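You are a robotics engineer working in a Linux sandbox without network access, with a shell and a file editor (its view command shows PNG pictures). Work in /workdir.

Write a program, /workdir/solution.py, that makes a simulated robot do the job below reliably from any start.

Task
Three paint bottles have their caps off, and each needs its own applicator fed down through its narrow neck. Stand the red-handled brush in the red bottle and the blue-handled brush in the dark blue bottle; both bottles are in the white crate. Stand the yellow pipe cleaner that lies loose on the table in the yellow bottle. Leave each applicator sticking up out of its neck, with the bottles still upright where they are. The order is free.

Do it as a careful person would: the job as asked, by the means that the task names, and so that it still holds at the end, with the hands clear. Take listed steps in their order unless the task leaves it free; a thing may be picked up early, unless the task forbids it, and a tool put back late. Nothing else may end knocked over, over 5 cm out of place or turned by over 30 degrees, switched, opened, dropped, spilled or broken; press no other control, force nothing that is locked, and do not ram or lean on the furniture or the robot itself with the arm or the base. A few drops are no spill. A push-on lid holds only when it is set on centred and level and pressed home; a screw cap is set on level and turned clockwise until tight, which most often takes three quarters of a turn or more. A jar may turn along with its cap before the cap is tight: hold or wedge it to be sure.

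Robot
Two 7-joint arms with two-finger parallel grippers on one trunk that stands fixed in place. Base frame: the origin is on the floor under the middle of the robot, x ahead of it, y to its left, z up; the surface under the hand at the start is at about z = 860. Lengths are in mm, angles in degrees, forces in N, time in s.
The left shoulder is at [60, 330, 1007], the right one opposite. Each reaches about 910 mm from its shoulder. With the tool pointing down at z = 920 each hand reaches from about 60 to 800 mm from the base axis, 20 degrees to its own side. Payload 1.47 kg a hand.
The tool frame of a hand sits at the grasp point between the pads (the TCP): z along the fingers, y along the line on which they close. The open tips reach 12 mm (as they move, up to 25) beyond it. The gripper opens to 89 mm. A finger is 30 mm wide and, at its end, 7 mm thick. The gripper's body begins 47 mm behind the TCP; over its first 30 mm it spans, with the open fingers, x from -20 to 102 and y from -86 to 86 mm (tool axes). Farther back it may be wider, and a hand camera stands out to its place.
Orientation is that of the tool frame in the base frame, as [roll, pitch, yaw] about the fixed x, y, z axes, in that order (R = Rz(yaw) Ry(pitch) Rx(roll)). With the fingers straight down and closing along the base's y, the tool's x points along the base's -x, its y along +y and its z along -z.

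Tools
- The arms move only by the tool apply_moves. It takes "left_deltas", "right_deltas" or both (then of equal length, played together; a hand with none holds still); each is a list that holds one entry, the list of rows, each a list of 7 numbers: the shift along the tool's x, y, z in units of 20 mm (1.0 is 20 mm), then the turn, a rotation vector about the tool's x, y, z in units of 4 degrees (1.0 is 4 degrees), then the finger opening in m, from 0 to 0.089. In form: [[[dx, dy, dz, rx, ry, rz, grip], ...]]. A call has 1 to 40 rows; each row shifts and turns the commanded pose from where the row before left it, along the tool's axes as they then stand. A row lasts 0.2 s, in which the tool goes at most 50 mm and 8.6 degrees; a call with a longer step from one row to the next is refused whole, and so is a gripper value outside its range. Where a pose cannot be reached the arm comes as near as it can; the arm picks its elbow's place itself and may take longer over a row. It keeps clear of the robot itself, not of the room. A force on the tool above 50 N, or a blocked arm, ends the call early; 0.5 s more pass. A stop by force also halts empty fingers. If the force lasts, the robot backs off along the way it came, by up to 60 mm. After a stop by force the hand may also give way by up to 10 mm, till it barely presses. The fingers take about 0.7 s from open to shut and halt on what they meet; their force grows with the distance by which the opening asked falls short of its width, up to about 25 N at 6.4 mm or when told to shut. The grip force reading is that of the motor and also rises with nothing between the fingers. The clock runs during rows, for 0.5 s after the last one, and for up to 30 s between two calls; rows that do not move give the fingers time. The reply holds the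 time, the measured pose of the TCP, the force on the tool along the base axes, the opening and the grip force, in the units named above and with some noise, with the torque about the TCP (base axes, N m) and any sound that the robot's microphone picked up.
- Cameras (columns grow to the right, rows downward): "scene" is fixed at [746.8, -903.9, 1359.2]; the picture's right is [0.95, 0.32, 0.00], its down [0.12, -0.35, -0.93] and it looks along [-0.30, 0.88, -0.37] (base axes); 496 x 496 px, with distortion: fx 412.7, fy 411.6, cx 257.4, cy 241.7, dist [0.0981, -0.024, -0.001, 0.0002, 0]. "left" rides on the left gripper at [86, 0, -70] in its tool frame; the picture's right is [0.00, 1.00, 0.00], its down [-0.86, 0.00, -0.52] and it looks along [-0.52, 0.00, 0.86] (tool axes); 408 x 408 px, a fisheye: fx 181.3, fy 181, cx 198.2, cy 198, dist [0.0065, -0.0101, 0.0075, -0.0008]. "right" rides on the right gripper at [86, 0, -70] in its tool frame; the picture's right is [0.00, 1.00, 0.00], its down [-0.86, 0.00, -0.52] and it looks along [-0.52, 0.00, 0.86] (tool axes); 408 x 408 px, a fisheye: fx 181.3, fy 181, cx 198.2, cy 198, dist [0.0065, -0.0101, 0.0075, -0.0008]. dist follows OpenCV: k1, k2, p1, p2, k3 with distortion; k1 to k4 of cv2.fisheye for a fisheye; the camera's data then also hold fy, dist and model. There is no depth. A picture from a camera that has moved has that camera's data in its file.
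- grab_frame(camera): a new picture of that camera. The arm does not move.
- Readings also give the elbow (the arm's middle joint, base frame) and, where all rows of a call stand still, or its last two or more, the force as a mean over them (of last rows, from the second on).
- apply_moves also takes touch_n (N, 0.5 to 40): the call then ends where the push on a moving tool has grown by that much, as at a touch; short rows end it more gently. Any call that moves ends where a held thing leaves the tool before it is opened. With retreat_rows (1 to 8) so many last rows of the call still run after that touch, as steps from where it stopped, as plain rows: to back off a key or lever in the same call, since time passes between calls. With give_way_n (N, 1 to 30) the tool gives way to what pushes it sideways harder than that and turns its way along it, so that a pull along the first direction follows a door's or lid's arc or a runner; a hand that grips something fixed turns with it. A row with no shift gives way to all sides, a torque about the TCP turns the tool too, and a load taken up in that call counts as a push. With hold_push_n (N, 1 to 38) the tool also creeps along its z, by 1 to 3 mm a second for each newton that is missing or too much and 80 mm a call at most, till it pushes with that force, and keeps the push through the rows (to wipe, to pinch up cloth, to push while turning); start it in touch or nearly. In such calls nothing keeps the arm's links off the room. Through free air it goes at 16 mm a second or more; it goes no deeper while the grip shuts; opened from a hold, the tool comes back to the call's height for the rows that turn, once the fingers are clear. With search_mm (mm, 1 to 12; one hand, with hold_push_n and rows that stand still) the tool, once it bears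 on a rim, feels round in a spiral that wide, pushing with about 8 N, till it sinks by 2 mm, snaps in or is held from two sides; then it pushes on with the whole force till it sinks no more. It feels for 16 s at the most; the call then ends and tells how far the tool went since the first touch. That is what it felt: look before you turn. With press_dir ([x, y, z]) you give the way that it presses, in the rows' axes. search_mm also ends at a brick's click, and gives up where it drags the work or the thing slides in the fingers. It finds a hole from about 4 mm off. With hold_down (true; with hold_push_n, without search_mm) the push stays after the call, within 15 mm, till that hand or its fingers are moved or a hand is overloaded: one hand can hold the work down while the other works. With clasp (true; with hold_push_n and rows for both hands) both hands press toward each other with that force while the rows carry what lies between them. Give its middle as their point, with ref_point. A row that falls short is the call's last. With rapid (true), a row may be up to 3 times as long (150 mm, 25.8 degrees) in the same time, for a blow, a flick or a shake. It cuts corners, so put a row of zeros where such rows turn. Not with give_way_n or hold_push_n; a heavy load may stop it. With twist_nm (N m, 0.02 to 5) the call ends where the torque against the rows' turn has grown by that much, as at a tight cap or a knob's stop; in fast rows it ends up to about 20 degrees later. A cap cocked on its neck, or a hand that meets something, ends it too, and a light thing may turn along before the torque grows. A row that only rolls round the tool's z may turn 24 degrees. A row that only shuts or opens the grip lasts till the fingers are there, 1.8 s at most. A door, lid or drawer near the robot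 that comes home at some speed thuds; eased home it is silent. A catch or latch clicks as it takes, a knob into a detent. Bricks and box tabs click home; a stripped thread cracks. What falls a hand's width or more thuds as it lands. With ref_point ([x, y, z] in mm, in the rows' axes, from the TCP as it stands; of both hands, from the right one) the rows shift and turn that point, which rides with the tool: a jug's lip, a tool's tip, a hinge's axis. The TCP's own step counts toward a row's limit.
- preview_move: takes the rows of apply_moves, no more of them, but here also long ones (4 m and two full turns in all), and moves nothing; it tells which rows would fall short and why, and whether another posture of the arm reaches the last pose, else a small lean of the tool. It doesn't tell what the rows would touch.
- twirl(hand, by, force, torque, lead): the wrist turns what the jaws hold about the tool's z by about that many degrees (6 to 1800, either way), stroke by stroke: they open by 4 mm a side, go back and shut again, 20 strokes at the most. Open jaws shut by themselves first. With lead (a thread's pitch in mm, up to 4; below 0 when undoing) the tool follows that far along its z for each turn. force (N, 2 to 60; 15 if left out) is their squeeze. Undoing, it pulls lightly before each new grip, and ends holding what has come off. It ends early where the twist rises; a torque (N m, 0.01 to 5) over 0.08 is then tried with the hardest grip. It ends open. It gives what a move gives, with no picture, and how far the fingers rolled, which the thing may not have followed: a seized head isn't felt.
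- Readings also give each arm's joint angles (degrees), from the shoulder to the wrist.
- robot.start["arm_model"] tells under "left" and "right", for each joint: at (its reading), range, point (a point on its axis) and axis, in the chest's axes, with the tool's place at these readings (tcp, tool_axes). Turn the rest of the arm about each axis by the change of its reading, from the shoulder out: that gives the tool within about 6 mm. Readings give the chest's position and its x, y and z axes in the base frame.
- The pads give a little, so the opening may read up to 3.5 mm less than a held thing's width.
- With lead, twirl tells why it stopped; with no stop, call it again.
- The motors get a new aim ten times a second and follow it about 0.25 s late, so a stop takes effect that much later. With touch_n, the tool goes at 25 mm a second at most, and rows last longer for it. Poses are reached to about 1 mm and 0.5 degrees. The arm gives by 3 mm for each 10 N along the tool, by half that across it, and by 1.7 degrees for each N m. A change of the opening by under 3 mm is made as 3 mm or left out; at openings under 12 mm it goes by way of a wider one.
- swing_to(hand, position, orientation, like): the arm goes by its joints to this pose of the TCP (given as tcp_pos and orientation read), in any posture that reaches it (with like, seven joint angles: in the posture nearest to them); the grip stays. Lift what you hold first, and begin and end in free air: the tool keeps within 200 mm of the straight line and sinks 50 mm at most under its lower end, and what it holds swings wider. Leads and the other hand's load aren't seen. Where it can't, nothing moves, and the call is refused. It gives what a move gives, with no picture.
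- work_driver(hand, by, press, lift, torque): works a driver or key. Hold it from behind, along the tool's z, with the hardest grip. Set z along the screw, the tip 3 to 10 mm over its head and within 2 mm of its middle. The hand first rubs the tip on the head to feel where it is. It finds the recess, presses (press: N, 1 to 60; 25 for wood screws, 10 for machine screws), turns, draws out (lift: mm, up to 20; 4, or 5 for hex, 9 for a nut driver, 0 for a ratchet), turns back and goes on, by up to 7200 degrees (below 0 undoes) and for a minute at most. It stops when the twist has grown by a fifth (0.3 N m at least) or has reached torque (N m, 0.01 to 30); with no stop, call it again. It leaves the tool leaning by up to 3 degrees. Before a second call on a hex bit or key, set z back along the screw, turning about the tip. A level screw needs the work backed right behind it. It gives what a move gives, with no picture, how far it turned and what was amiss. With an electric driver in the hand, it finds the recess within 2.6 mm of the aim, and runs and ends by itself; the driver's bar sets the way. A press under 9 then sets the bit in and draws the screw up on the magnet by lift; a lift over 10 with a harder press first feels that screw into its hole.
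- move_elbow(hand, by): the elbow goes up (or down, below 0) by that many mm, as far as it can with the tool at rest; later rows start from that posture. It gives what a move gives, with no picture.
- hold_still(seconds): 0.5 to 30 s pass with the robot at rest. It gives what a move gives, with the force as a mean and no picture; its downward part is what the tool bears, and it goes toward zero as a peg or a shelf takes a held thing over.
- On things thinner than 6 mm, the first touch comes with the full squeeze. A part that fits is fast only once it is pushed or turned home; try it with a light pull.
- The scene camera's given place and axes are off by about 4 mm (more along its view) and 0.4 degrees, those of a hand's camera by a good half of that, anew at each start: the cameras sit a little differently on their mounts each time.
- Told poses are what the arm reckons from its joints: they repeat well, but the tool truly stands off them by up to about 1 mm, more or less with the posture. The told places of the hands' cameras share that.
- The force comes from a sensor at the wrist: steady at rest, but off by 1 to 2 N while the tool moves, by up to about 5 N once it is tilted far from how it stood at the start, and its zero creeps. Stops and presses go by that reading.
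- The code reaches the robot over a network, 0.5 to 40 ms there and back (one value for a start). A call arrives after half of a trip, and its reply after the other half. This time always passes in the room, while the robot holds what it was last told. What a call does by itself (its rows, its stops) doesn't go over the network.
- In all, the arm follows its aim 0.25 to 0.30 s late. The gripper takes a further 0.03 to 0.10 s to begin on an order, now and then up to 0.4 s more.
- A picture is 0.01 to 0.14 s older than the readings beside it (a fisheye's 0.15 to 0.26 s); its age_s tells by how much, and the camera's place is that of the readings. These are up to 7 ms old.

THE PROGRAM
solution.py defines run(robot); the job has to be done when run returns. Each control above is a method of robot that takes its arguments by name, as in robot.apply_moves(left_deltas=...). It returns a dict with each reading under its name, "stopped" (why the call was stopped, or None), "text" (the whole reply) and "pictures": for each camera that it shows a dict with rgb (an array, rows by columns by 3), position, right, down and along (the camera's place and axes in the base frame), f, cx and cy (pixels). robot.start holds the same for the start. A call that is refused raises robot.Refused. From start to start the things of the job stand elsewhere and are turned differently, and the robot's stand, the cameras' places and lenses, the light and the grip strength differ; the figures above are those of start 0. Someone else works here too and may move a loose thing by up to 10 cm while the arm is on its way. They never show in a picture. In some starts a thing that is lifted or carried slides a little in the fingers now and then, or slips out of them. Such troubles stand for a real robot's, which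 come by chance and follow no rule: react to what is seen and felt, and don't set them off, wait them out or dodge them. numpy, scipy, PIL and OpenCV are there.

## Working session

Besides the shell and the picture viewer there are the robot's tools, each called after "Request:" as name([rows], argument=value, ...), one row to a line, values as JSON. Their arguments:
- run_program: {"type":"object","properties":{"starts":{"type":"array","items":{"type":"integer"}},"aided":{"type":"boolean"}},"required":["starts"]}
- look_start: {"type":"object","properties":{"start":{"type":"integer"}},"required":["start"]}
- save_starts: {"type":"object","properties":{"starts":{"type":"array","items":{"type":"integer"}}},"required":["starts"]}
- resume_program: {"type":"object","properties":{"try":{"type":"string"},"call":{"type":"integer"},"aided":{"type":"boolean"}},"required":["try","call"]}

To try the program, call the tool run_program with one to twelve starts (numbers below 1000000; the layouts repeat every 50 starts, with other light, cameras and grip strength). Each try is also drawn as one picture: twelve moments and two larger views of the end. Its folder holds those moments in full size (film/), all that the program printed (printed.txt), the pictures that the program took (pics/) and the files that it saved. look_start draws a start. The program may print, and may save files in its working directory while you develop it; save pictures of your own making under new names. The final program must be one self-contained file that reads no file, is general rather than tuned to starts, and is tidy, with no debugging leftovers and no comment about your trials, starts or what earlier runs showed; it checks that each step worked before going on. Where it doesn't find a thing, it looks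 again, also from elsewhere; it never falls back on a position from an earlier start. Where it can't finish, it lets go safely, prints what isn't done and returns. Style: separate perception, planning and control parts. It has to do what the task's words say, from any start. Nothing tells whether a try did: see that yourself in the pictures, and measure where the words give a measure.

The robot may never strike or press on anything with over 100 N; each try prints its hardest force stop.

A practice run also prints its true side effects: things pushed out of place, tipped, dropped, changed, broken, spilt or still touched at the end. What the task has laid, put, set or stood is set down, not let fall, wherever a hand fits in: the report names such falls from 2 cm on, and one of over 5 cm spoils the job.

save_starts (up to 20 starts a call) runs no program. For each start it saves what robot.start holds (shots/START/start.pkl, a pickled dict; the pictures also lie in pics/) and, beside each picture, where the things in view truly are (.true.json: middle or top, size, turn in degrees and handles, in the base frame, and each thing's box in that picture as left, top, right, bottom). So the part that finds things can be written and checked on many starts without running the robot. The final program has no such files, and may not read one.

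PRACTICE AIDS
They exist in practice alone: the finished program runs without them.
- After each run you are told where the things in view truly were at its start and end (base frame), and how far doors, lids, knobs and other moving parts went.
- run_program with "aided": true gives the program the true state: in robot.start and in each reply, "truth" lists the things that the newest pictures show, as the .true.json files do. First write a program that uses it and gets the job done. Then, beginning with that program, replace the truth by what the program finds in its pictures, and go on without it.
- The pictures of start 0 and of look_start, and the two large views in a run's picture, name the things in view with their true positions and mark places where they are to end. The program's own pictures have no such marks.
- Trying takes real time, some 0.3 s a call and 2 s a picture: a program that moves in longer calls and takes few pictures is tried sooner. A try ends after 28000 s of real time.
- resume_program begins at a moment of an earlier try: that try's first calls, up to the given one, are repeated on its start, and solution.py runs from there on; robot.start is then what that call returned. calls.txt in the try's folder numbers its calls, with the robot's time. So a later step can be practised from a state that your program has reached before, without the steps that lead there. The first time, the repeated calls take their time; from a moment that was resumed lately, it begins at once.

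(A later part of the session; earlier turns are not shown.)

Request:
run_program(starts=[103,53,3])

```text
start 103: the program ran to its end; ended at 294 s after 178 calls; force stops 0; side effects: none; picture: runs/027_start103/film.png
truly, at the start (base frame, mm): art brush middle [186.0, -10.0, 865.0], turned 92.0 degrees; paint red top [800.0, 37.0, 871.0], turned 180.0 degrees; art brush middle [313.0, 118.0, 865.0], turned -136.0 degrees; paint blue top [848.0, 74.0, 871.0], turned 180.0 degrees; pipe cleaner middle [226.0, -222.0, 855.0], turned 90.0 degrees; paint yellow top [291.0, -91.0, 864.0], turned 162.0 degrees; paint bottle middle [291.0, -91.0, 933.0], turned 162.0 degrees; scribbled scrap middle [474.0, 159.0, 860.0], turned -152.0 degrees; paint bowl middle [543.0, -203.0, 918.0], turned 180.0 degrees; paint bowl middle [543.0, -203.0, 910.0], turned 180.0 degrees; paint bowl middle [543.0, -203.0, 903.0], turned 180.0 degrees; mixing pot middle [500.0, 295.0, 890.0], turned 180.0 degrees; paint bowl middle [543.0, -203.0, 895.0], turned 180.0 degrees; paint bowl middle [543.0, -203.0, 888.0], turned 180.0 degrees; left snap tab of the clear bead box middle [488.0, -363.0, 890.0], turned to -0.0 degrees (shut 0.0, open 60.0); foil dish middle [624.0, 87.0, 872.0], turned 180.0 degrees
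truly, at the end (base frame, mm): art brush middle [798.0, 37.0, 983.0], turned -7.0 degrees; paint red top [800.0, 37.0, 871.0], turned 180.0 degrees; art brush middle [846.0, 74.0, 983.0], turned -2.0 degrees; paint blue top [848.0, 74.0, 871.0], turned 180.0 degrees; pipe cleaner middle [301.0, -87.0, 994.0], turned -56.0 degrees; paint yellow top [291.0, -91.0, 864.0], turned 162.0 degrees; right snap tab of the clear bead box middle [492.0, -503.0, 890.0], turned to -0.0 degrees (shut 0.0, open 60.0); left snap tab of the clear bead box middle [488.0, -363.0, 890.0], turned to -0.0 degrees (shut 0.0, open 60.0); clear bead box lid middle [545.0, -431.0, 892.0], turned to -0.0 degrees (shut 0.0, open 100.0); wooden plaque middle [510.0, 510.0, 864.0], turned 180.0 degrees; rubber stamp middle [490.0, 630.0, 899.0], turned -102.0 degrees; wooden bead middle [548.0, -497.0, 869.0], turned 180.0 degrees; clear bead box middle [544.0, -431.0, 875.0], turned -179.0 degrees; mixing pot middle [500.0, 295.0, 890.0], turned 180.0 degrees; wooden bead middle [555.0, -409.0, 869.0], turned 180.0 degrees; wooden stirrer middle [550.0, 440.0, 861.0], turned 176.0 degrees
truly, parts that move: left snap tab of the clear bead box turns from 0 (shut) to 60 (open) degrees: -0 at the start, -0 to -0 on the way, -0 at the end; right snap tab of the clear bead box turns from 0 (shut) to 60 (open) degrees: -0 at the start, -0 to -0 on the way, -0 at the end; clear bead box lid turns from 0 (shut) to 100 (open) degrees: -0 at the start, -0 to -0 on the way, -0 at the end; craft glue pump slides from 0 (shut) to 13 (open) mm: -0 at the start, -0 to -0 on the way, -0 at the end; left snap tab of the frosted bead box turns from 0 (shut) to 60 (open) degrees: -0 at the start, -0 to -0 on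 the way, -0 at the end
                                                                                                                                                                                                                                                                                                                                                                                                                                                                                                                                                                                                                                                                                                                                                                                                                                                                                                                                                                                                                                                                                                                                                                                                                                                                                                                                                                                                                                                                                                                                                                                                                                                                                                                                                                                                                                                                                                                                                                                                                                                                                                                                                                                                                                                                                                                                                                                                                                                                        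                                                         
#178 Done: all three applicators stand in their bottles.
cpu 43.0

start 53: the program ran to its end; ended at 339 s after 201 calls; force stops 0; side effects: none; picture: runs/027_start53/film.png
truly, at the start (base frame, mm): art brush middle [186.0, -10.0, 865.0], turned 92.0 degrees; paint red top [800.0, 37.0, 871.0], turned 180.0 degrees; art brush middle [313.0, 118.0, 865.0], turned -136.0 degrees; paint blue top [848.0, 74.0, 871.0], turned 180.0 degrees; pipe cleaner middle [226.0, -222.0, 855.0], turned 90.0 degrees; paint yellow top [291.0, -91.0, 864.0], turned 162.0 degrees; paint bottle middle [291.0, -91.0, 933.0], turned 162.0 degrees; mixing pot middle [500.0, 295.0, 890.0], turned 180.0 degrees; scribbled scrap middle [474.0, 159.0, 860.0], turned -152.0 degrees; paint bowl middle [543.0, -203.0, 918.0], turned 180.0 degrees; paint bowl middle [543.0, -203.0, 910.0], turned 180.0 degrees; paint pot middle [605.0, 262.0, 890.0], turned 180.0 degrees; paint bowl middle [543.0, -203.0, 903.0], turned 180.0 degrees; paint bowl middle [543.0, -203.0, 895.0], turned 180.0 degrees; paint bowl middle [543.0, -203.0, 888.0], turned 180.0 degrees; left snap tab of the clear bead box middle [488.0, -363.0, 890.0], turned to -0.0 degrees (shut 0.0, open 60.0)
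truly, at the end (base frame, mm): art brush middle [798.0, 36.0, 983.0], turned -11.0 degrees; paint red top [800.0, 37.0, 871.0], turned 180.0 degrees; art brush middle [847.0, 74.0, 983.0], turned -11.0 degrees; paint blue top [848.0, 74.0, 871.0], turned 180.0 degrees; pipe cleaner middle [297.0, -83.0, 992.0], turned -22.0 degrees; paint yellow top [291.0, -91.0, 864.0], turned 162.0 degrees; right snap tab of the clear bead box middle [492.0, -503.0, 890.0], turned to -0.0 degrees (shut 0.0, open 60.0); left snap tab of the clear bead box middle [488.0, -363.0, 890.0], turned to -0.0 degrees (shut 0.0, open 60.0); clear bead box lid middle [545.0, -431.0, 892.0], turned to -0.0 degrees (shut 0.0, open 100.0); wooden plaque middle [510.0, 510.0, 864.0], turned 180.0 degrees; rubber stamp middle [490.0, 630.0, 899.0], turned -102.0 degrees; wooden bead middle [548.0, -497.0, 869.0], turned 180.0 degrees; clear bead box middle [544.0, -431.0, 875.0], turned -179.0 degrees; mixing pot middle [500.0, 295.0, 890.0], turned 180.0 degrees; wooden stirrer middle [550.0, 440.0, 861.0], turned 176.0 degrees; wooden bead middle [570.0, -443.0, 869.0], turned 180.0 degrees
truly, parts that move: left snap tab of the clear bead box turns from 0 (shut) to 60 (open) degrees: -0 at the start, -0 to -0 on the way, -0 at the end; right snap tab of the clear bead box turns from 0 (shut) to 60 (open) degrees: -0 at the start, -0 to -0 on the way, -0 at the end; craft glue pump slides from 0 (shut) to 13 (open) mm: -0 at the start, -0 to -0 on the way, -0 at the end; clear bead box lid turns from 0 (shut) to 100 (open) degrees: -0 at the start, -0 to -0 on the way, -0 at the end; left snap tab of the frosted bead box turns from 0 (shut) to 60 (open) degrees: -0 at the start, -0 to -0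 on the way, -0 at the end
                                                                                                                                                                                                                                                                                                                                                                                                                                                                                                                                                                                                                                                                                                                                                                                                                                                                                                                                                                                                                                                                                                                                                                                                                                                                                                                                                                                                                                                                                                                                                                                                                                                                                                                                                                                                                                                                                                                                                                                                                                                                                                                                                                                                                                                                                                                                                                                                                                                                     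                                                            
#201 Done: all three applicators stand in their bottles.
cpu 54.0

start 3: the program ran to its end; ended at 359 s after 208 calls; force stops 0; side effects: none; picture: runs/027_start3/film.png
truly, at the start (base frame, mm): art brush middle [186.0, -10.0, 865.0], turned 92.0 degrees; paint red top [800.0, 37.0, 871.0], turned 180.0 degrees; art brush middle [313.0, 118.0, 865.0], turned -136.0 degrees; paint blue top [848.0, 74.0, 871.0], turned 180.0 degrees; pipe cleaner middle [226.0, -222.0, 855.0], turned 90.0 degrees; paint yellow top [291.0, -91.0, 864.0], turned 162.0 degrees; paint bowl middle [543.0, -203.0, 918.0], turned 180.0 degrees; paint bowl middle [543.0, -203.0, 910.0], turned 180.0 degrees; paint bottle middle [291.0, -91.0, 933.0], turned 162.0 degrees; paint bowl middle [543.0, -203.0, 903.0], turned 180.0 degrees; paint bowl middle [543.0, -203.0, 895.0], turned 180.0 degrees; paint bowl middle [543.0, -203.0, 888.0], turned 180.0 degrees; left snap tab of the clear bead box middle [488.0, -363.0, 890.0], turned to -0.0 degrees (shut 0.0, open 60.0); scribbled scrap middle [474.0, 159.0, 860.0], turned -152.0 degrees; craft feather middle [667.0, -210.0, 931.0], turned 147.0 degrees; craft feather middle [675.0, -209.0, 937.0], turned 151.0 degrees
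truly, at the end (base frame, mm): art brush middle [799.0, 37.0, 983.0], turned -18.0 degrees; paint red top [800.0, 37.0, 871.0], turned 180.0 degrees; art brush middle [846.0, 73.0, 983.0], turned 14.0 degrees; paint blue top [848.0, 74.0, 871.0], turned 180.0 degrees; pipe cleaner middle [301.0, -91.0, 993.0], turned -90.0 degrees; paint yellow top [291.0, -91.0, 864.0], turned 162.0 degrees; right snap tab of the clear bead box middle [492.0, -503.0, 890.0], turned to -0.0 degrees (shut 0.0, open 60.0); left snap tab of the clear bead box middle [488.0, -363.0, 890.0], turned to -0.0 degrees (shut 0.0, open 60.0); clear bead box lid middle [545.0, -431.0, 892.0], turned to -0.0 degrees (shut 0.0, open 100.0); wooden plaque middle [510.0, 510.0, 864.0], turned 180.0 degrees; wooden bead middle [548.0, -497.0, 869.0], turned 180.0 degrees; mixing pot middle [500.0, 295.0, 890.0], turned 180.0 degrees; clear bead box middle [544.0, -431.0, 875.0], turned -179.0 degrees; wooden bead middle [555.0, -409.0, 869.0], turned 180.0 degrees; wooden stirrer middle [550.0, 440.0, 861.0], turned 176.0 degrees; wooden bead middle [570.0, -443.0, 869.0], turned 180.0 degrees
truly, parts that move: left snap tab of the clear bead box turns from 0 (shut) to 60 (open) degrees: -0 at the start, -0 to -0 on the way, -0 at the end; right snap tab of the clear bead box turns from 0 (shut) to 60 (open) degrees: -0 at the start, -0 to -0 on the way, -0 at the end; clear bead box lid turns from 0 (shut) to 100 (open) degrees: -0 at the start, -0 to -0 on the way, -0 at the end; craft glue pump slides from 0 (shut) to 13 (open) mm: -0 at the start, -0 to -0 on the way, -0 at the end; left snap tab of the frosted bead box turns from 0 (shut) to 60 (open) degrees: -0 at the start, -0 to -0 on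 the way, -0 at the end
                                                                                                                                                                                                                                                                                                                                                                                                                                                                                                                                                                                                                                                                                                                                                                                                                                                                                                                                                                                                                                                                                                                                                                                                                                                                                                                                                                                                                                                                                                                                                                                                                                                                                                                                                                                                                                                                                                                                                                                                                                                                                                                                                                                                                                                                                                                                                                                                                                                                       
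#90 Setback: the red brush slipped out of the right hand.
#208 Done: all three applicators stand in their bottles.
cpu 53.5
```

```bash
cd /workdir && for s in 103 53 3; do echo == $s; grep -n '^ *#' runs/027_start$s/printed.txt | tail -22 | sed 's/persist\/<lambda>\/stand\///; s/travel\/reach\/swing/~/' | cut -c1-170; done; ls runs | tail -20
```

```text
== 103
158:  #158 261s swing feed/aim/~/swing/swing/swing r [70.3, -347.1, 1269.9] q [115, -58, 38, 121, -44, 149, 74] F [0.6, 0.3, 0.0] w 88.8 
159:  #159 262s swing feed/aim/~/swing/swing/swing r [94.5, -398.2, 1278.9] q [130, -63, 44, 122, -51, 155, 81] F [0.5, 0.3, -0.3] w 88.8 
160:  #160 264s swing feed/aim/~ r [108.0, -119.2, 1124.6] q [137, -40, 6, 148, -54, 121, 123] F [0.8, -0.2, -0.1] w 88.8 
161:  #161 pic right feed/aim/measure_load/look
162:  #162 265s apply feed/aim/measure_load/line l [286.6, -84.4, 1192.2] q [60, -36, 0, 142, 0, 13, 0] F [1.0, 0.1, -0.7] w 2.7 
163:  #163 pic right feed/aim/measure_load/look
164:  #164 266s apply feed/aim/line l [287.3, -85.6, 1199.9] q [61, -35, 0, 141, 0, 15, -1] F [1.4, -0.1, -0.6] w 2.7 
165:  #165 267s apply feed/enter/line l [286.9, -85.2, 1170.1] q [61, -35, 0, 145, 1, 10, -1] F [1.2, 0.3, -0.5] w 2.7 
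166:  #166 272s apply feed/enter/feel l [286.8, -85.3, 1119.6] q [61, -32, 0, 152, 1, 0, -1] F [1.0, 0.0, -0.3] w 2.7 
167:  #167 pic right feed/enter/look
168:  #168 278s apply feed/lower/feel l [287.3, -84.5, 1033.6] q [62, -22, -1, 160, 1, -17, -1] F [0.9, -0.1, -0.7] w 2.7 
169:  #169 280s apply feed/open l [287.4, -84.5, 1033.6] q [62, -22, -1, 160, 1, -17, -1] F [0.9, -0.1, -0.7] w 55.1 
170:  #170 282s apply feed/line l [250.3, -15.5, 1078.6] q [61, -51, 0, 169, 1, 2, -1] F [0.8, 0.2, -0.9] w 55.1 
171:  #171 pic right feed/look
172:  #172 refused swing_to it found no way there; nothing moved
173:  #173 285s swing persist/rest/park/go_aside/<genexpr>/reach/swing/swing r [85.5, -230.8, 1243.3] q [136, -50, 25, 135, -52, 140, 104] F [1.1, 0.0, -0.1] w 88.8 
174:  #174 286s swing persist/rest/park/go_aside/<genexpr>/reach/swing/swing r [93.8, -398.3, 1278.5] q [134, -59, 44, 121, -49, 158, 87] F [0.8, 0.6, -0.3] w 88.8 
175:  #175 289s swing persist/rest/park/go_aside/<genexpr>/reach/swing/swing r [146.8, -235.3, 1210.4] q [53, -49, 21, 118, -24, 123, 39] F [0.6, 0.0, -0.3] w 88.8 
176:  #176 291s swing persist/rest/park/go_aside/<genexpr>/reach/swing/swing r [329.4, -471.0, 1200.4] q [-27, -40, 0, 116, 1, 88, -8] F [1.0, 0.0, -0.3] w 88.8 
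177:  #177 292s swing persist/rest/park/go_aside/<genexpr>/reach/swing r [329.5, -470.5, 1200.4] q [-27, -40, 0, 116, 1, 88, -8] F [1.0, 0.0, -0.4] w 88.8 
178:  #178 294s swing persist/rest/park/go_aside/<genexpr>/reach/swing l [329.9, 469.6, 1200.2] q [-27, -40, 0, 116, 1, 88, -8] F [0.4, -0.3, -0.7] w 55.1 
181:#178 Done: all three applicators stand in their bottles.
== 53
181:  #181 304s swing feed/aim/~/swing/swing/swing r [71.3, -347.2, 1270.1] q [115, -58, 38, 121, -44, 149, 74] F [0.0, -1.4, 0.2] w 88.7 
182:  #182 305s swing feed/aim/~/swing/swing/swing r [95.7, -397.8, 1278.6] q [130, -64, 44, 122, -51, 155, 81] F [0.3, -1.8, 1.3] w 88.7 
183:  #183 306s swing feed/aim/~ r [108.9, -118.5, 1124.3] q [136, -39, 5, 148, -54, 121, 123] F [0.5, -1.6, 0.9] w 88.7 
184:  #184 pic right feed/aim/measure_load/look
185:  #185 308s apply feed/aim/measure_load/line l [287.6, -83.0, 1191.1] q [60, -36, 0, 143, 1, 12, 0] F [0.0, -0.3, -0.3] w 2.5 
186:  #186 pic right feed/aim/measure_load/look
187:  #187 309s apply feed/aim/line l [287.5, -85.0, 1199.2] q [60, -35, 1, 141, 0, 13, 0] F [0.4, -0.2, -0.6] w 2.5 
188:  #188 310s apply feed/enter/line l [287.5, -84.7, 1169.2] q [60, -35, 1, 146, 1, 8, 0] F [-0.2, -0.5, -0.2] w 2.5 
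189:  #189 315s apply feed/enter/feel l [287.6, -84.4, 1118.0] q [60, -32, 0, 153, 1, 0, 0] F [0.3, -0.6, -0.5] w 2.5 
190:  #190 pic right feed/enter/look
191:  #191 321s apply feed/lower/feel l [287.8, -83.9, 1032.1] q [61, -22, 0, 161, 1, -19, 0] F [0.0, -0.5, -0.3] w 2.5 
192:  #192 323s apply feed/open l [287.8, -83.8, 1032.1] q [61, -22, 0, 161, 1, -19, 0] F [0.2, -0.7, -0.4] w 54.7 
193:  #193 324s apply feed/line l [250.4, -15.1, 1074.6] q [60, -50, 0, 170, 1, 0, 0] F [0.2, -0.4, -0.1] w 54.7 
194:  #194 pic right feed/look
195:  #195 refused swing_to it found no way there; nothing moved
196:  #196 328s swing persist/rest/park/go_aside/<genexpr>/reach/swing/swing r [85.8, -230.0, 1243.0] q [135, -50, 25, 135, -52, 140, 104] F [0.3, -1.7, 1.0] w 88.7 
197:  #197 330s swing persist/rest/park/go_aside/<genexpr>/reach/swing/swing r [95.1, -396.9, 1278.4] q [134, -59, 44, 121, -50, 158, 87] F [0.2, -1.8, 1.3] w 88.7 
198:  #198 333s swing persist/rest/park/go_aside/<genexpr>/reach/swing/swing r [147.6, -236.1, 1209.6] q [53, -49, 21, 119, -24, 123, 39] F [-0.7, 0.0, -1.4] w 88.7 
199:  #199 335s swing persist/rest/park/go_aside/<genexpr>/reach/swing/swing r [328.8, -470.6, 1199.9] q [-27, -39, 0, 116, 1, 88, -8] F [-0.4, -0.4, -0.1] w 88.7 
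200:  #200 336s swing persist/rest/park/go_aside/<genexpr>/reach/swing r [329.6, -470.5, 1200.1] q [-27, -40, 0, 116, 1, 88, -8] F [-0.4, -0.4, -0.1] w 88.7 
201:  #201 339s swing persist/rest/park/go_aside/<genexpr>/reach/swing l [329.3, 470.7, 1200.2] q [-27, -40, -1, 117, 1, 88, -8] F [0.0, 0.1, 0.3] w 54.7 
204:#201 Done: all three applicators stand in their bottles.
== 3
190:  #189 325s swing feed/aim/~/swing/swing/swing r [94.8, -396.9, 1278.6] q [130, -63, 44, 122, -51, 154, 81] F [0.0, -0.3, 0.3] w 88.4 
191:  #190 326s swing feed/aim/~ r [108.1, -118.6, 1124.3] q [137, -39, 5, 148, -54, 121, 123] F [-0.2, -0.3, 0.4] w 88.4 
192:  #191 pic right feed/aim/measure_load/look
193:  #192 328s apply feed/aim/measure_load/line l [287.9, -84.6, 1192.4] q [60, -35, 0, 142, 0, 12, 0] F [-0.5, -0.6, 1.0] w 3.2 
194:  #193 pic right feed/aim/measure_load/look
195:  #194 330s apply feed/aim/line l [288.3, -86.9, 1197.2] q [60, -35, 0, 140, 0, 16, 0] F [0.0, -0.7, 0.7] w 3.2 
196:  #195 331s apply feed/enter/line l [288.4, -86.9, 1167.7] q [60, -34, 0, 145, 0, 10, 0] F [-0.2, -0.7, 0.6] w 3.2 
197:  #196 335s apply feed/enter/feel l [288.5, -86.5, 1118.8] q [60, -32, 0, 151, 0, 1, 0] F [-0.3, -0.8, 1.2] w 3.2 
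198:  #197 pic right feed/enter/look
199:  #198 342s apply feed/lower/feel l [288.7, -86.1, 1035.5] q [60, -22, 0, 159, 0, -15, 0] F [-0.1, -0.9, 1.0] w 3.2 
200:  #199 343s apply feed/open l [288.7, -86.1, 1035.5] q [60, -22, 0, 159, 0, -15, 0] F [-0.2, -1.0, 1.1] w 54.4 
201:  #200 345s apply feed/line l [251.3, -17.5, 1083.6] q [61, -50, 0, 167, 0, 4, 0] F [-0.5, -0.7, 0.8] w 54.4 
202:  #201 pic right feed/look
203:  #202 refused swing_to it found no way there; nothing moved
204:  #203 349s swing persist/rest/park/go_aside/<genexpr>/reach/swing/swing r [85.1, -230.0, 1243.2] q [136, -50, 25, 135, -52, 140, 104] F [0.2, -0.4, 0.5] w 88.4 
205:  #204 350s swing persist/rest/park/go_aside/<genexpr>/reach/swing/swing r [94.6, -398.1, 1279.1] q [135, -59, 44, 121, -50, 159, 87] F [0.2, -0.4, 0.5] w 88.4 
206:  #205 352s swing persist/rest/park/go_aside/<genexpr>/reach/swing/swing r [147.0, -234.8, 1210.3] q [53, -49, 21, 118, -24, 123, 39] F [0.1, -0.1, 0.3] w 88.4 
207:  #206 355s swing persist/rest/park/go_aside/<genexpr>/reach/swing/swing r [329.5, -470.3, 1199.8] q [-27, -39, 0, 116, 1, 88, -8] F [0.4, -0.3, 0.3] w 88.4 
208:  #207 355s swing persist/rest/park/go_aside/<genexpr>/reach/swing r [329.4, -470.1, 1200.0] q [-27, -40, -1, 117, 1, 88, -8] F [0.0, -0.3, 0.3] w 88.4 
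209:  #208 359s swing persist/rest/park/go_aside/<genexpr>/reach/swing l [330.7, 469.5, 1200.4] q [-27, -39, 0, 116, 1, 88, -8] F [0.2, -0.2, -0.3] w 54.4 
212:#90 Setback: the red brush slipped out of the right hand.
213:#208 Done: all three applicators stand in their bottles.
024_start71
024_start79
024_start92
024_start95
025_start100
025_start101
025_start102
025_start103
025_start104
025_start105
025_start106
025_start107
025_start108
025_start109
025_start110
025_start111
026_start103
027_start103
027_start3
027_start53
```

```bash
cd /workdir; for i in $(seq 1 55); do pgrep -f fake.py >/dev/null || break; sleep 10; done; cat /tmp/fakeall_new.txt | cut -c1-200; ls runs/026_start103; tail -3 runs/026_start103/printed.txt | cut -c1-200
```

```text
0 | blue: 0/6 e-90@190 | red: 0/6 e-90@150 | yellow: 0/6 e-110@190  (23.9, '-') (24.9, 'yellow'), top 1323, 23s
1 | blue: 0/6 e-90@190 | red: 0/6 e-90@150 | yellow: -22/0 e-45@150  (23.9, '-') (39.8, 'red'), top 1295, 42s
2 | blue: 0/6 e-125@230 | red: 0/6 e-90@150 | yellow: 0/12 e-65@150  (15.4, '-') (23.3, 'yellow'), top 1295, 28s
3 | blue: 0/6 e-90@190 | red: 0/6 e-90@150 | yellow: 0/0 e-110@230  (19.3, '-') (32.6, 'yellow'), top 1295, 28s
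4 | blue: 0/6 e-125@230 | red: 0/6 e-90@150 | yellow: 0/0 e-90@150  (15.5, '-') (25.6, 'yellow'), top 1295, 30s
5 | blue: 0/12 e-125@230 | red: 0/6 e-90@150 | yellow: 0/12 e-90@150  (25.9, 'yellow') (25.9, 'yellow'), top 1295, 27s
6 | blue: 0/6 e-90@190 | red: 0/6 e-90@150 | yellow: 0/0 e-90@190  (19.3, '-') (35.1, 'red'), top 1295, 25s
7 | blue: 0/6 e-90@190 | red: 0/6 e-90@150 | yellow: 0/0 e-110@190  (19.3, '-') (30.7, 'yellow'), top 1318, 24s
8 | blue: 0/6 e-90@190 | red: 0/6 e-90@150 | yellow: -22/0 e-65@150  (19.3, '-') (35.1, 'red'), top 1295, 26s
9 | blue: 0/6 e-90@190 | red: 0/6 e-90@150 | yellow: -22/0 e-65@150  (19.3, '-') (35.1, 'red'), top 1295, 26s
10 | blue: 0/6 e-90@190 | red: 0/6 e-90@150 | yellow: -35/0 e90@150  (19.3, '-') (35.1, 'red'), top 1295, 18s
11 | blue: 0/6 e-125@230 | red: 0/6 e-90@150 | yellow: 0/0 e-45@150  (15.5, '-') (24.7, 'yellow'), top 1295, 28s
12 | blue: 0/12 e-125@230 | red: 0/6 e-90@190 | yellow: -22/0 e-65@150  (30.2, '-') (43.7, 'yellow'), top 1295, 33s
13 | blue: 0/6 e-90@190 | red: 0/6 e-90@150 | yellow: 0/0 e-65@150  (19.3, '-') (33.5, 'yellow'), top 1299, 27s
14 | blue: 0/6 e-125@230 | red: 0/6 e-90@150 | yellow: -22/0 e-65@150  (15.5, '-') (30.9, 'red'), top 1295, 29s
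15 | blue: 0/12 e-125@230 | red: 0/6 e-90@190 | yellow: 0/12 e-90@150  (26.9, 'yellow') (26.9, 'yellow'), top 1295, 31s
16 | blue: 0/6 e-125@230 | red: 0/6 e-125@230  [lay down pipe cleaner right]| yellow: 0/0 e-45@150  (25.8, '-') (25.8, 'yellow'), top 1334, 30s
17 | blue: 0/6 e-90@190 | red: 0/6 e-90@150 | yellow: 0/0 e-65@150  (19.4, '-') (23.7, 'yellow'), top 1295, 22s
18 | blue: 0/6 e-90@190 | red: 0/6 e-90@150 | yellow: 0/6 e-45@150  (23.9, '-') (24.0, 'yellow'), top 1295, 26s
19 | blue: 0/6 e-90@190 | red: 0/6 e-90@150 | yellow: -22/0 e-65@150  (19.3, '-') (35.1, 'red'), top 1295, 27s
20 | blue: 0/6 e-90@190 | red: 0/6 e-90@150 | yellow: -22/0 e-65@150  (23.9, '-') (39.8, 'red'), top 1295, 27s
21 | blue: 0/6 e-90@190 | red: 0/6 e-90@150 | yellow: -22/0 e-90@150  (23.9, '-') (39.8, 'red'), top 1295, 27s
22 | blue: 0/6 e-90@190 | red: 0/6 e-90@150 | yellow: -22/0 e-65@150  (19.4, '-') (35.2, 'red'), top 1295, 29s
23 | blue: 0/6 e-90@190 | red: 0/6 e-90@150 | yellow: 0/0 e-90@150  (19.3, '-') (35.1, 'red'), top 1299, 19s
24 | blue: 0/6 e-90@190 | red: 0/6 e-90@150 | yellow: -22/0 e-90@150  (19.3, '-') (35.1, 'red'), top 1295, 24s
25 | blue: 0/6 e-90@190 | red: 0/6 e-90@150 | yellow: 0/12 e-65@150  (19.3, '-') (26.6, 'yellow'), top 1295, 21s
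26 | blue: 0/6 e-90@190 | red: 0/6 e-90@150  [lay down pipe cleaner right]| yellow: 0/12 e-45@150  (23.9, '-') (25.2, 'yellow'), top 1295, 37s
27 | blue: 0/6 e-125@230 | red: 0/6 e-90@150 | yellow: 0/0 e-65@150  (15.5, '-') (27.4, 'yellow'), top 1295, 27s
28 | blue: 0/6 e-90@190 | red: 0/6 e-90@150 | yellow: 0/0 e-90@190  (19.3, '-') (35.1, 'red'), top 1295, 25s
29 | blue: 0/6 e-90@190 | red: 0/6 e-90@150 | yellow: -22/0 e-65@150  (19.3, '-') (35.1, 'red'), top 1295, 31s
30 | blue: 0/6 e-125@230 | red: 0/6 e-90@150 | yellow: 0/0 e-90@190  (15.5, '-') (30.9, 'red'), top 1323, 27s
31 | blue: 0/6 e-90@190 | red: 0/6 e-90@150 | yellow: -22/0 e-65@150  (23.9, '-') (39.8, 'red'), top 1295, 27s
32 | blue: 0/6 e-125@230 | red: 0/6 e-125@230 | yellow: 0/12 e-90@150  (26.5, '-') (27.3, 'yellow'), top 1295, 25s
33 | blue: 0/6 e-125@230 | red: 0/6 e-90@150 | yellow: 0/0 e-90@150  (15.5, '-') (25.6, 'yellow'), top 1295, 18s
34 | blue: 0/6 e-90@190 | red: 0/6 e-90@150 | yellow: 0/0 e-90@150  (19.3, '-') (26.2, 'yellow'), top 1295, 17s
35 | blue: 0/6 e-90@190 | red: 0/6 e-90@150 | yellow: -22/0 e-65@150  (23.9, '-') (39.8, 'red'), top 1295, 23s
36  [lay down blue brush right]| blue: 0/6 e-90@190 | red: 0/6 e-90@150 | yellow: 0/12 e-90@150  (19.3, '-') (26.6, 'yellow'), top 1295, 22s
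37 | blue: 0/12 e-125@230 | red: 0/6 e-90@190 | yellow: -22/0 e-65@150  (30.2, '-') (43.6, 'yellow'), top 1295, 32s
38 | blue: 0/6 e-90@190 | red: 0/6 e-90@150 | yellow: 0/6 e-90@150  (23.8, '-') (27.7, 'yellow'), top 1295, 19s
39 | blue: 0/6 e-90@190 | red: 0/6 e-90@150 | yellow: 0/6 e-65@150  (19.3, '-') (22.4, 'yellow'), top 1295, 23s
40 | blue: 0/6 e-90@190 | red: 0/6 e-90@150 | yellow: 0/12 e-90@150  (19.3, '-') (22.0, 'yellow'), top 1295, 21s
41 | blue: 0/6 e-125@230 | red: 0/6 e-90@190 | yellow: -35/0 e65@150  (12.3, '-') (27.2, 'red'), top 1295, 25s
42 | blue: 0/6 e-90@190 | red: 0/6 e-90@150 | yellow: -22/0 e-45@150  (23.9, '-') (39.8, 'red'), top 1295, 26s
43 | blue: 0/6 e-90@190 | red: 0/6 e-90@150 | yellow: -22/0 e-65@150  (19.3, '-') (35.1, 'red'), top 1295, 25s
44 | blue: 0/12 e-125@230 | red: 0/6 e-90@150 | yellow: 0/0 e-90@190  (12.0, '-') (31.5, 'yellow'), top 1295, 24s
45 | blue: 0/6 e-90@190 | red: 0/6 e-90@150 | yellow: -22/0 e-45@150  (19.3, '-') (35.1, 'red'), top 1295, 28s
46 | blue: 0/6 e-125@230 | red: 0/6 e-125@230 | yellow: 0/0 e-90@150  (26.4, '-') (39.2, 'blue'), top 1393, 30s
47 | blue: 0/6 e-90@190 | red: 0/6 e-90@150 | yellow: 0/0 e-65@150  (19.3, '-') (27.7, 'yellow'), top 1295, 25s
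48 | blue: 0/12 e-125@230 | red: 0/6 e-90@190 | yellow: 0/6 e-65@150  (25.8, 'yellow') (25.8, 'yellow'), top 1295, 29s
49 | blue: 0/6 e-90@190 | red: 0/6 e-90@150 | yellow: -22/0 e-45@150  (19.3, '-') (35.2, 'red'), top 1295, 32s
calls.txt
film
film.png
printed.txt
solution.py
start.pkl
left joints allow a turn about the tool's z of: [230.0, -230.0]
chest position: [0.1, -0.1, 1006.9]
chest axes: [[1.0, 0.0, 0.0], [0.0, 1.0, 0.0], [0.0, 0.0, 1.0]]
```

```bash
cd /workdir && cat src/a_geometry.py
```

```text
"""Stands two brushes and a pipe cleaner in their paint bottles.

Each applicator is pinched off the table by the right hand and handed over in
the air.  The left hand takes it by its upper end and feeds it down the neck,
while the camera of the right hand checks how it sits in the fingers.

Lengths are in mm, angles in degrees, poses are 4 x 4 matrices in the base frame.
"""
from dataclasses import dataclass, replace
from itertools import islice, product

import cv2
import numpy as np
from scipy import ndimage
from scipy.spatial.transform import Rotation

TABLE = 860.0
UP = np.array([0.0, 0.0, 1.0])

CAMERA_PLACE = np.array([86.0, 0.0, -70.0])  # in the tool frame
CAMERA_AXES = np.array([[0.0, -0.8559, -0.5171], [1.0, 0.0, 0.0], [0.0, -0.5171, 0.8559]])
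FINGER_REACH = 25.0  # of the nearly shut finger tips beyond the TCP

BOTTLE_HEIGHT = 146.0
BOTTLE_DEPTH = 143.0  # from the rim to the floor inside
BOTTLE_RADIUS = 26.0
NECK_RADIUS = 10.5
CRATE_FLOOR = TABLE + 7.0
RIM_HEIGHTS = {"red": CRATE_FLOOR + BOTTLE_HEIGHT, "blue": CRATE_FLOOR + BOTTLE_HEIGHT, "yellow": TABLE + BOTTLE_HEIGHT}


class Setback(Exception):
    """A step did not work out; the text tells what was seen or felt."""


# ============================================================== geometry

def unit(vector):
    vector = np.asarray(vector, float)
    return vector / np.linalg.norm(vector, axis=-1, keepdims=True)


def heading(angle):
    return np.array([np.cos(np.radians(angle)), np.sin(np.radians(angle)), 0.0])


def azimuth(vector):
    return np.degrees(np.arctan2(vector[1], vector[0]))


def angle_between(a, b):
    return np.degrees(np.arccos(np.clip(unit(a) @ unit(b), -1, 1)))


def turn(axis, angle):
    return Rotation.from_rotvec(unit(axis) * np.radians(angle)).as_matrix()


def across(vector, axis):
    """The unit vector along the part of `vector` that is square to `axis`."""
    axis = unit(axis)
    return unit(vector - axis * np.dot(vector, axis))


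def make_pose(point, axes):
    pose = np.eye(4)
    pose[:3, :3], pose[:3, 3] = axes, point
    return pose


def pointing(point, z, x):
    """The pose at `point` with this z axis and its x axis as near to `x` as can be."""
    z, x = unit(z), across(np.asarray(x, float), z)
    return make_pose(point, np.column_stack([x, np.cross(z, x), z]))


def reaching(point, direction, dip):
    """The tool pose that points `dip` below the horizontal, its camera on the upper side."""
    ahead = heading(direction)
    sin, cos = np.sin(np.radians(dip)), np.cos(np.radians(dip))
    return pointing(point, cos * ahead - sin * UP, sin * ahead + cos * UP)


def roll_pitch_yaw(pose):
    axes = pose[:3, :3]
    yaw = azimuth(axes[:, 0])
    rest = turn(UP, -yaw) @ axes
    roll, pitch = np.degrees([np.arctan2(-rest[1, 2], rest[1, 1]), np.arctan2(-rest[2, 0], rest[0, 0])])
    return [float(roll), float(pitch), float(yaw)]


def with_camera_at(eye, pose):
    """The pose with the same axes that has its camera at `eye`."""
    return make_pose(eye - pose[:3, :3] @ CAMERA_PLACE, pose[:3, :3])


def shifted(pose, by):
    return make_pose(pose[:3, 3] + by, pose[:3, :3])


def backed_off(pose, by):
    return shifted(pose, -by * pose[:3, 2])


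def transform(pose, points):
    return np.asarray(points) @ pose[:3, :3].T + pose[:3, 3]


def gap(a, b):
    """Distance and angle between two poses."""
    angle = Rotation.from_matrix(a[:3, :3].T @ b[:3, :3]).magnitude()
    return np.linalg.norm(a[:3, 3] - b[:3, 3]), np.degrees(angle)


def between(a, b, step, step_angle=8.0):
    """Evenly spaced poses after `a` up to `b`."""
    distance, angle = gap(a, b)
    count = int(max(1, np.ceil(distance / step), np.ceil(angle / step_angle)))
    spin = Rotation.from_matrix(a[:3, :3].T @ b[:3, :3]).as_rotvec()
    return [make_pose(a[:3, 3] + share * (b[:3, 3] - a[:3, 3]),
                      a[:3, :3] @ Rotation.from_rotvec(share * spin).as_matrix())
            for share in np.arange(1, count + 1) / count]


def balls(points, radius):
    """Spheres, as rows of x, y, z and radius."""
    points = np.reshape(points, (-1, 3))
    return np.column_stack([points, np.broadcast_to(radius, len(points))])


@dataclass(frozen=True)
class Kind:
    """An applicator.  Places along it count from the end that goes into the paint."""
    name: str
    colour: str
    length: float  # of the straight part
    profile: tuple  # places and the radii there
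    dyed_from: float  # where the colour begins
    pinch_at: tuple  # best, lowest and highest place for the hand that picks it up
    hold_at: float  # place for the hand that feeds it in
    least_depth: float  # of the tip in the bottle before it may be let go
    hook: tuple = None  # how far the bent upper end goes on, and how far to the side

    def radius(self, places):
        return np.interp(places, *self.profile)


BRUSH_PROFILE = ((0, 12, 29, 59, 90, 150, 225), (0.8, 2.8, 2.8, 3.3, 4.5, 3.7, 1.3))
BLUE_BRUSH = Kind("blue brush", "blue", 225.0, BRUSH_PROFILE, 59.0, (105.0, 65.0, 140.0), 190.0, 135.0)
RED_BRUSH = replace(BLUE_BRUSH, name="red brush", colour="red")
PIPE_CLEANER = Kind("pipe cleaner", "yellow", 151.0, ((0, 151), (2.7, 2.7)), 0.0, (62.0, 17.0, 82.0), 131.0,
                    least_depth=98.0, hook=(11.5, 17.0))  # the paint bears it from about that depth on


@dataclass(frozen=True)
class Stick:
    """An applicator at some place."""
    kind: Kind
    tip: np.ndarray
    axis: np.ndarray  # from the tip to the upper end
    bend: np.ndarray  # square to the axis: the side to which a hook points

    def at(self, places):
        return self.tip + np.multiply.outer(places, self.axis)

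    def place_of(self, point):
        return float((point - self.tip) @ self.axis)

    def moved(self, pose):
        return Stick(self.kind, transform(pose, self.tip), pose[:3, :3] @ self.axis, pose[:3, :3] @ self.bend)

    def flipped(self):
        return replace(self, tip=self.at(self.kind.length), axis=-self.axis)

    def slid(self, by):
        return replace(self, tip=self.at(by))

    def offset_from(self, other):
        """How far the farther end lies from that of `other`."""
        ends = [0.0, self.kind.length]
        return np.linalg.norm(self.at(ends) - other.at(ends), axis=1).max()

    def hook_points(self, shares):
        onward, aside = self.kind.hook
        return self.at(self.kind.length) + np.outer(shares, onward * self.axis + aside * self.bend)

    def balls(self):
        places = np.linspace(0, self.kind.length, 30)
        shaft = balls(self.at(places), self.kind.radius(places))
        return np.vstack([shaft, balls(self.hook_points([0.3, 0.6, 1.0]), 2.7)]) if self.kind.hook else shaft


def distance_to_axis(stick, point):
    return np.linalg.norm(point - stick.at(stick.place_of(point)))


def bottle_balls(neck):
    """Spheres that fill the upright bottle whose rim is centred at `neck`."""
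    depths = np.arange(38.0, BOTTLE_HEIGHT, 10.0)
    return np.vstack([balls(neck - np.outer(depths, UP), BOTTLE_RADIUS + 1),
                      balls([neck - 5 * UP + 7 * heading(a) for a in range(0, 360, 60)], 6.0)])
```

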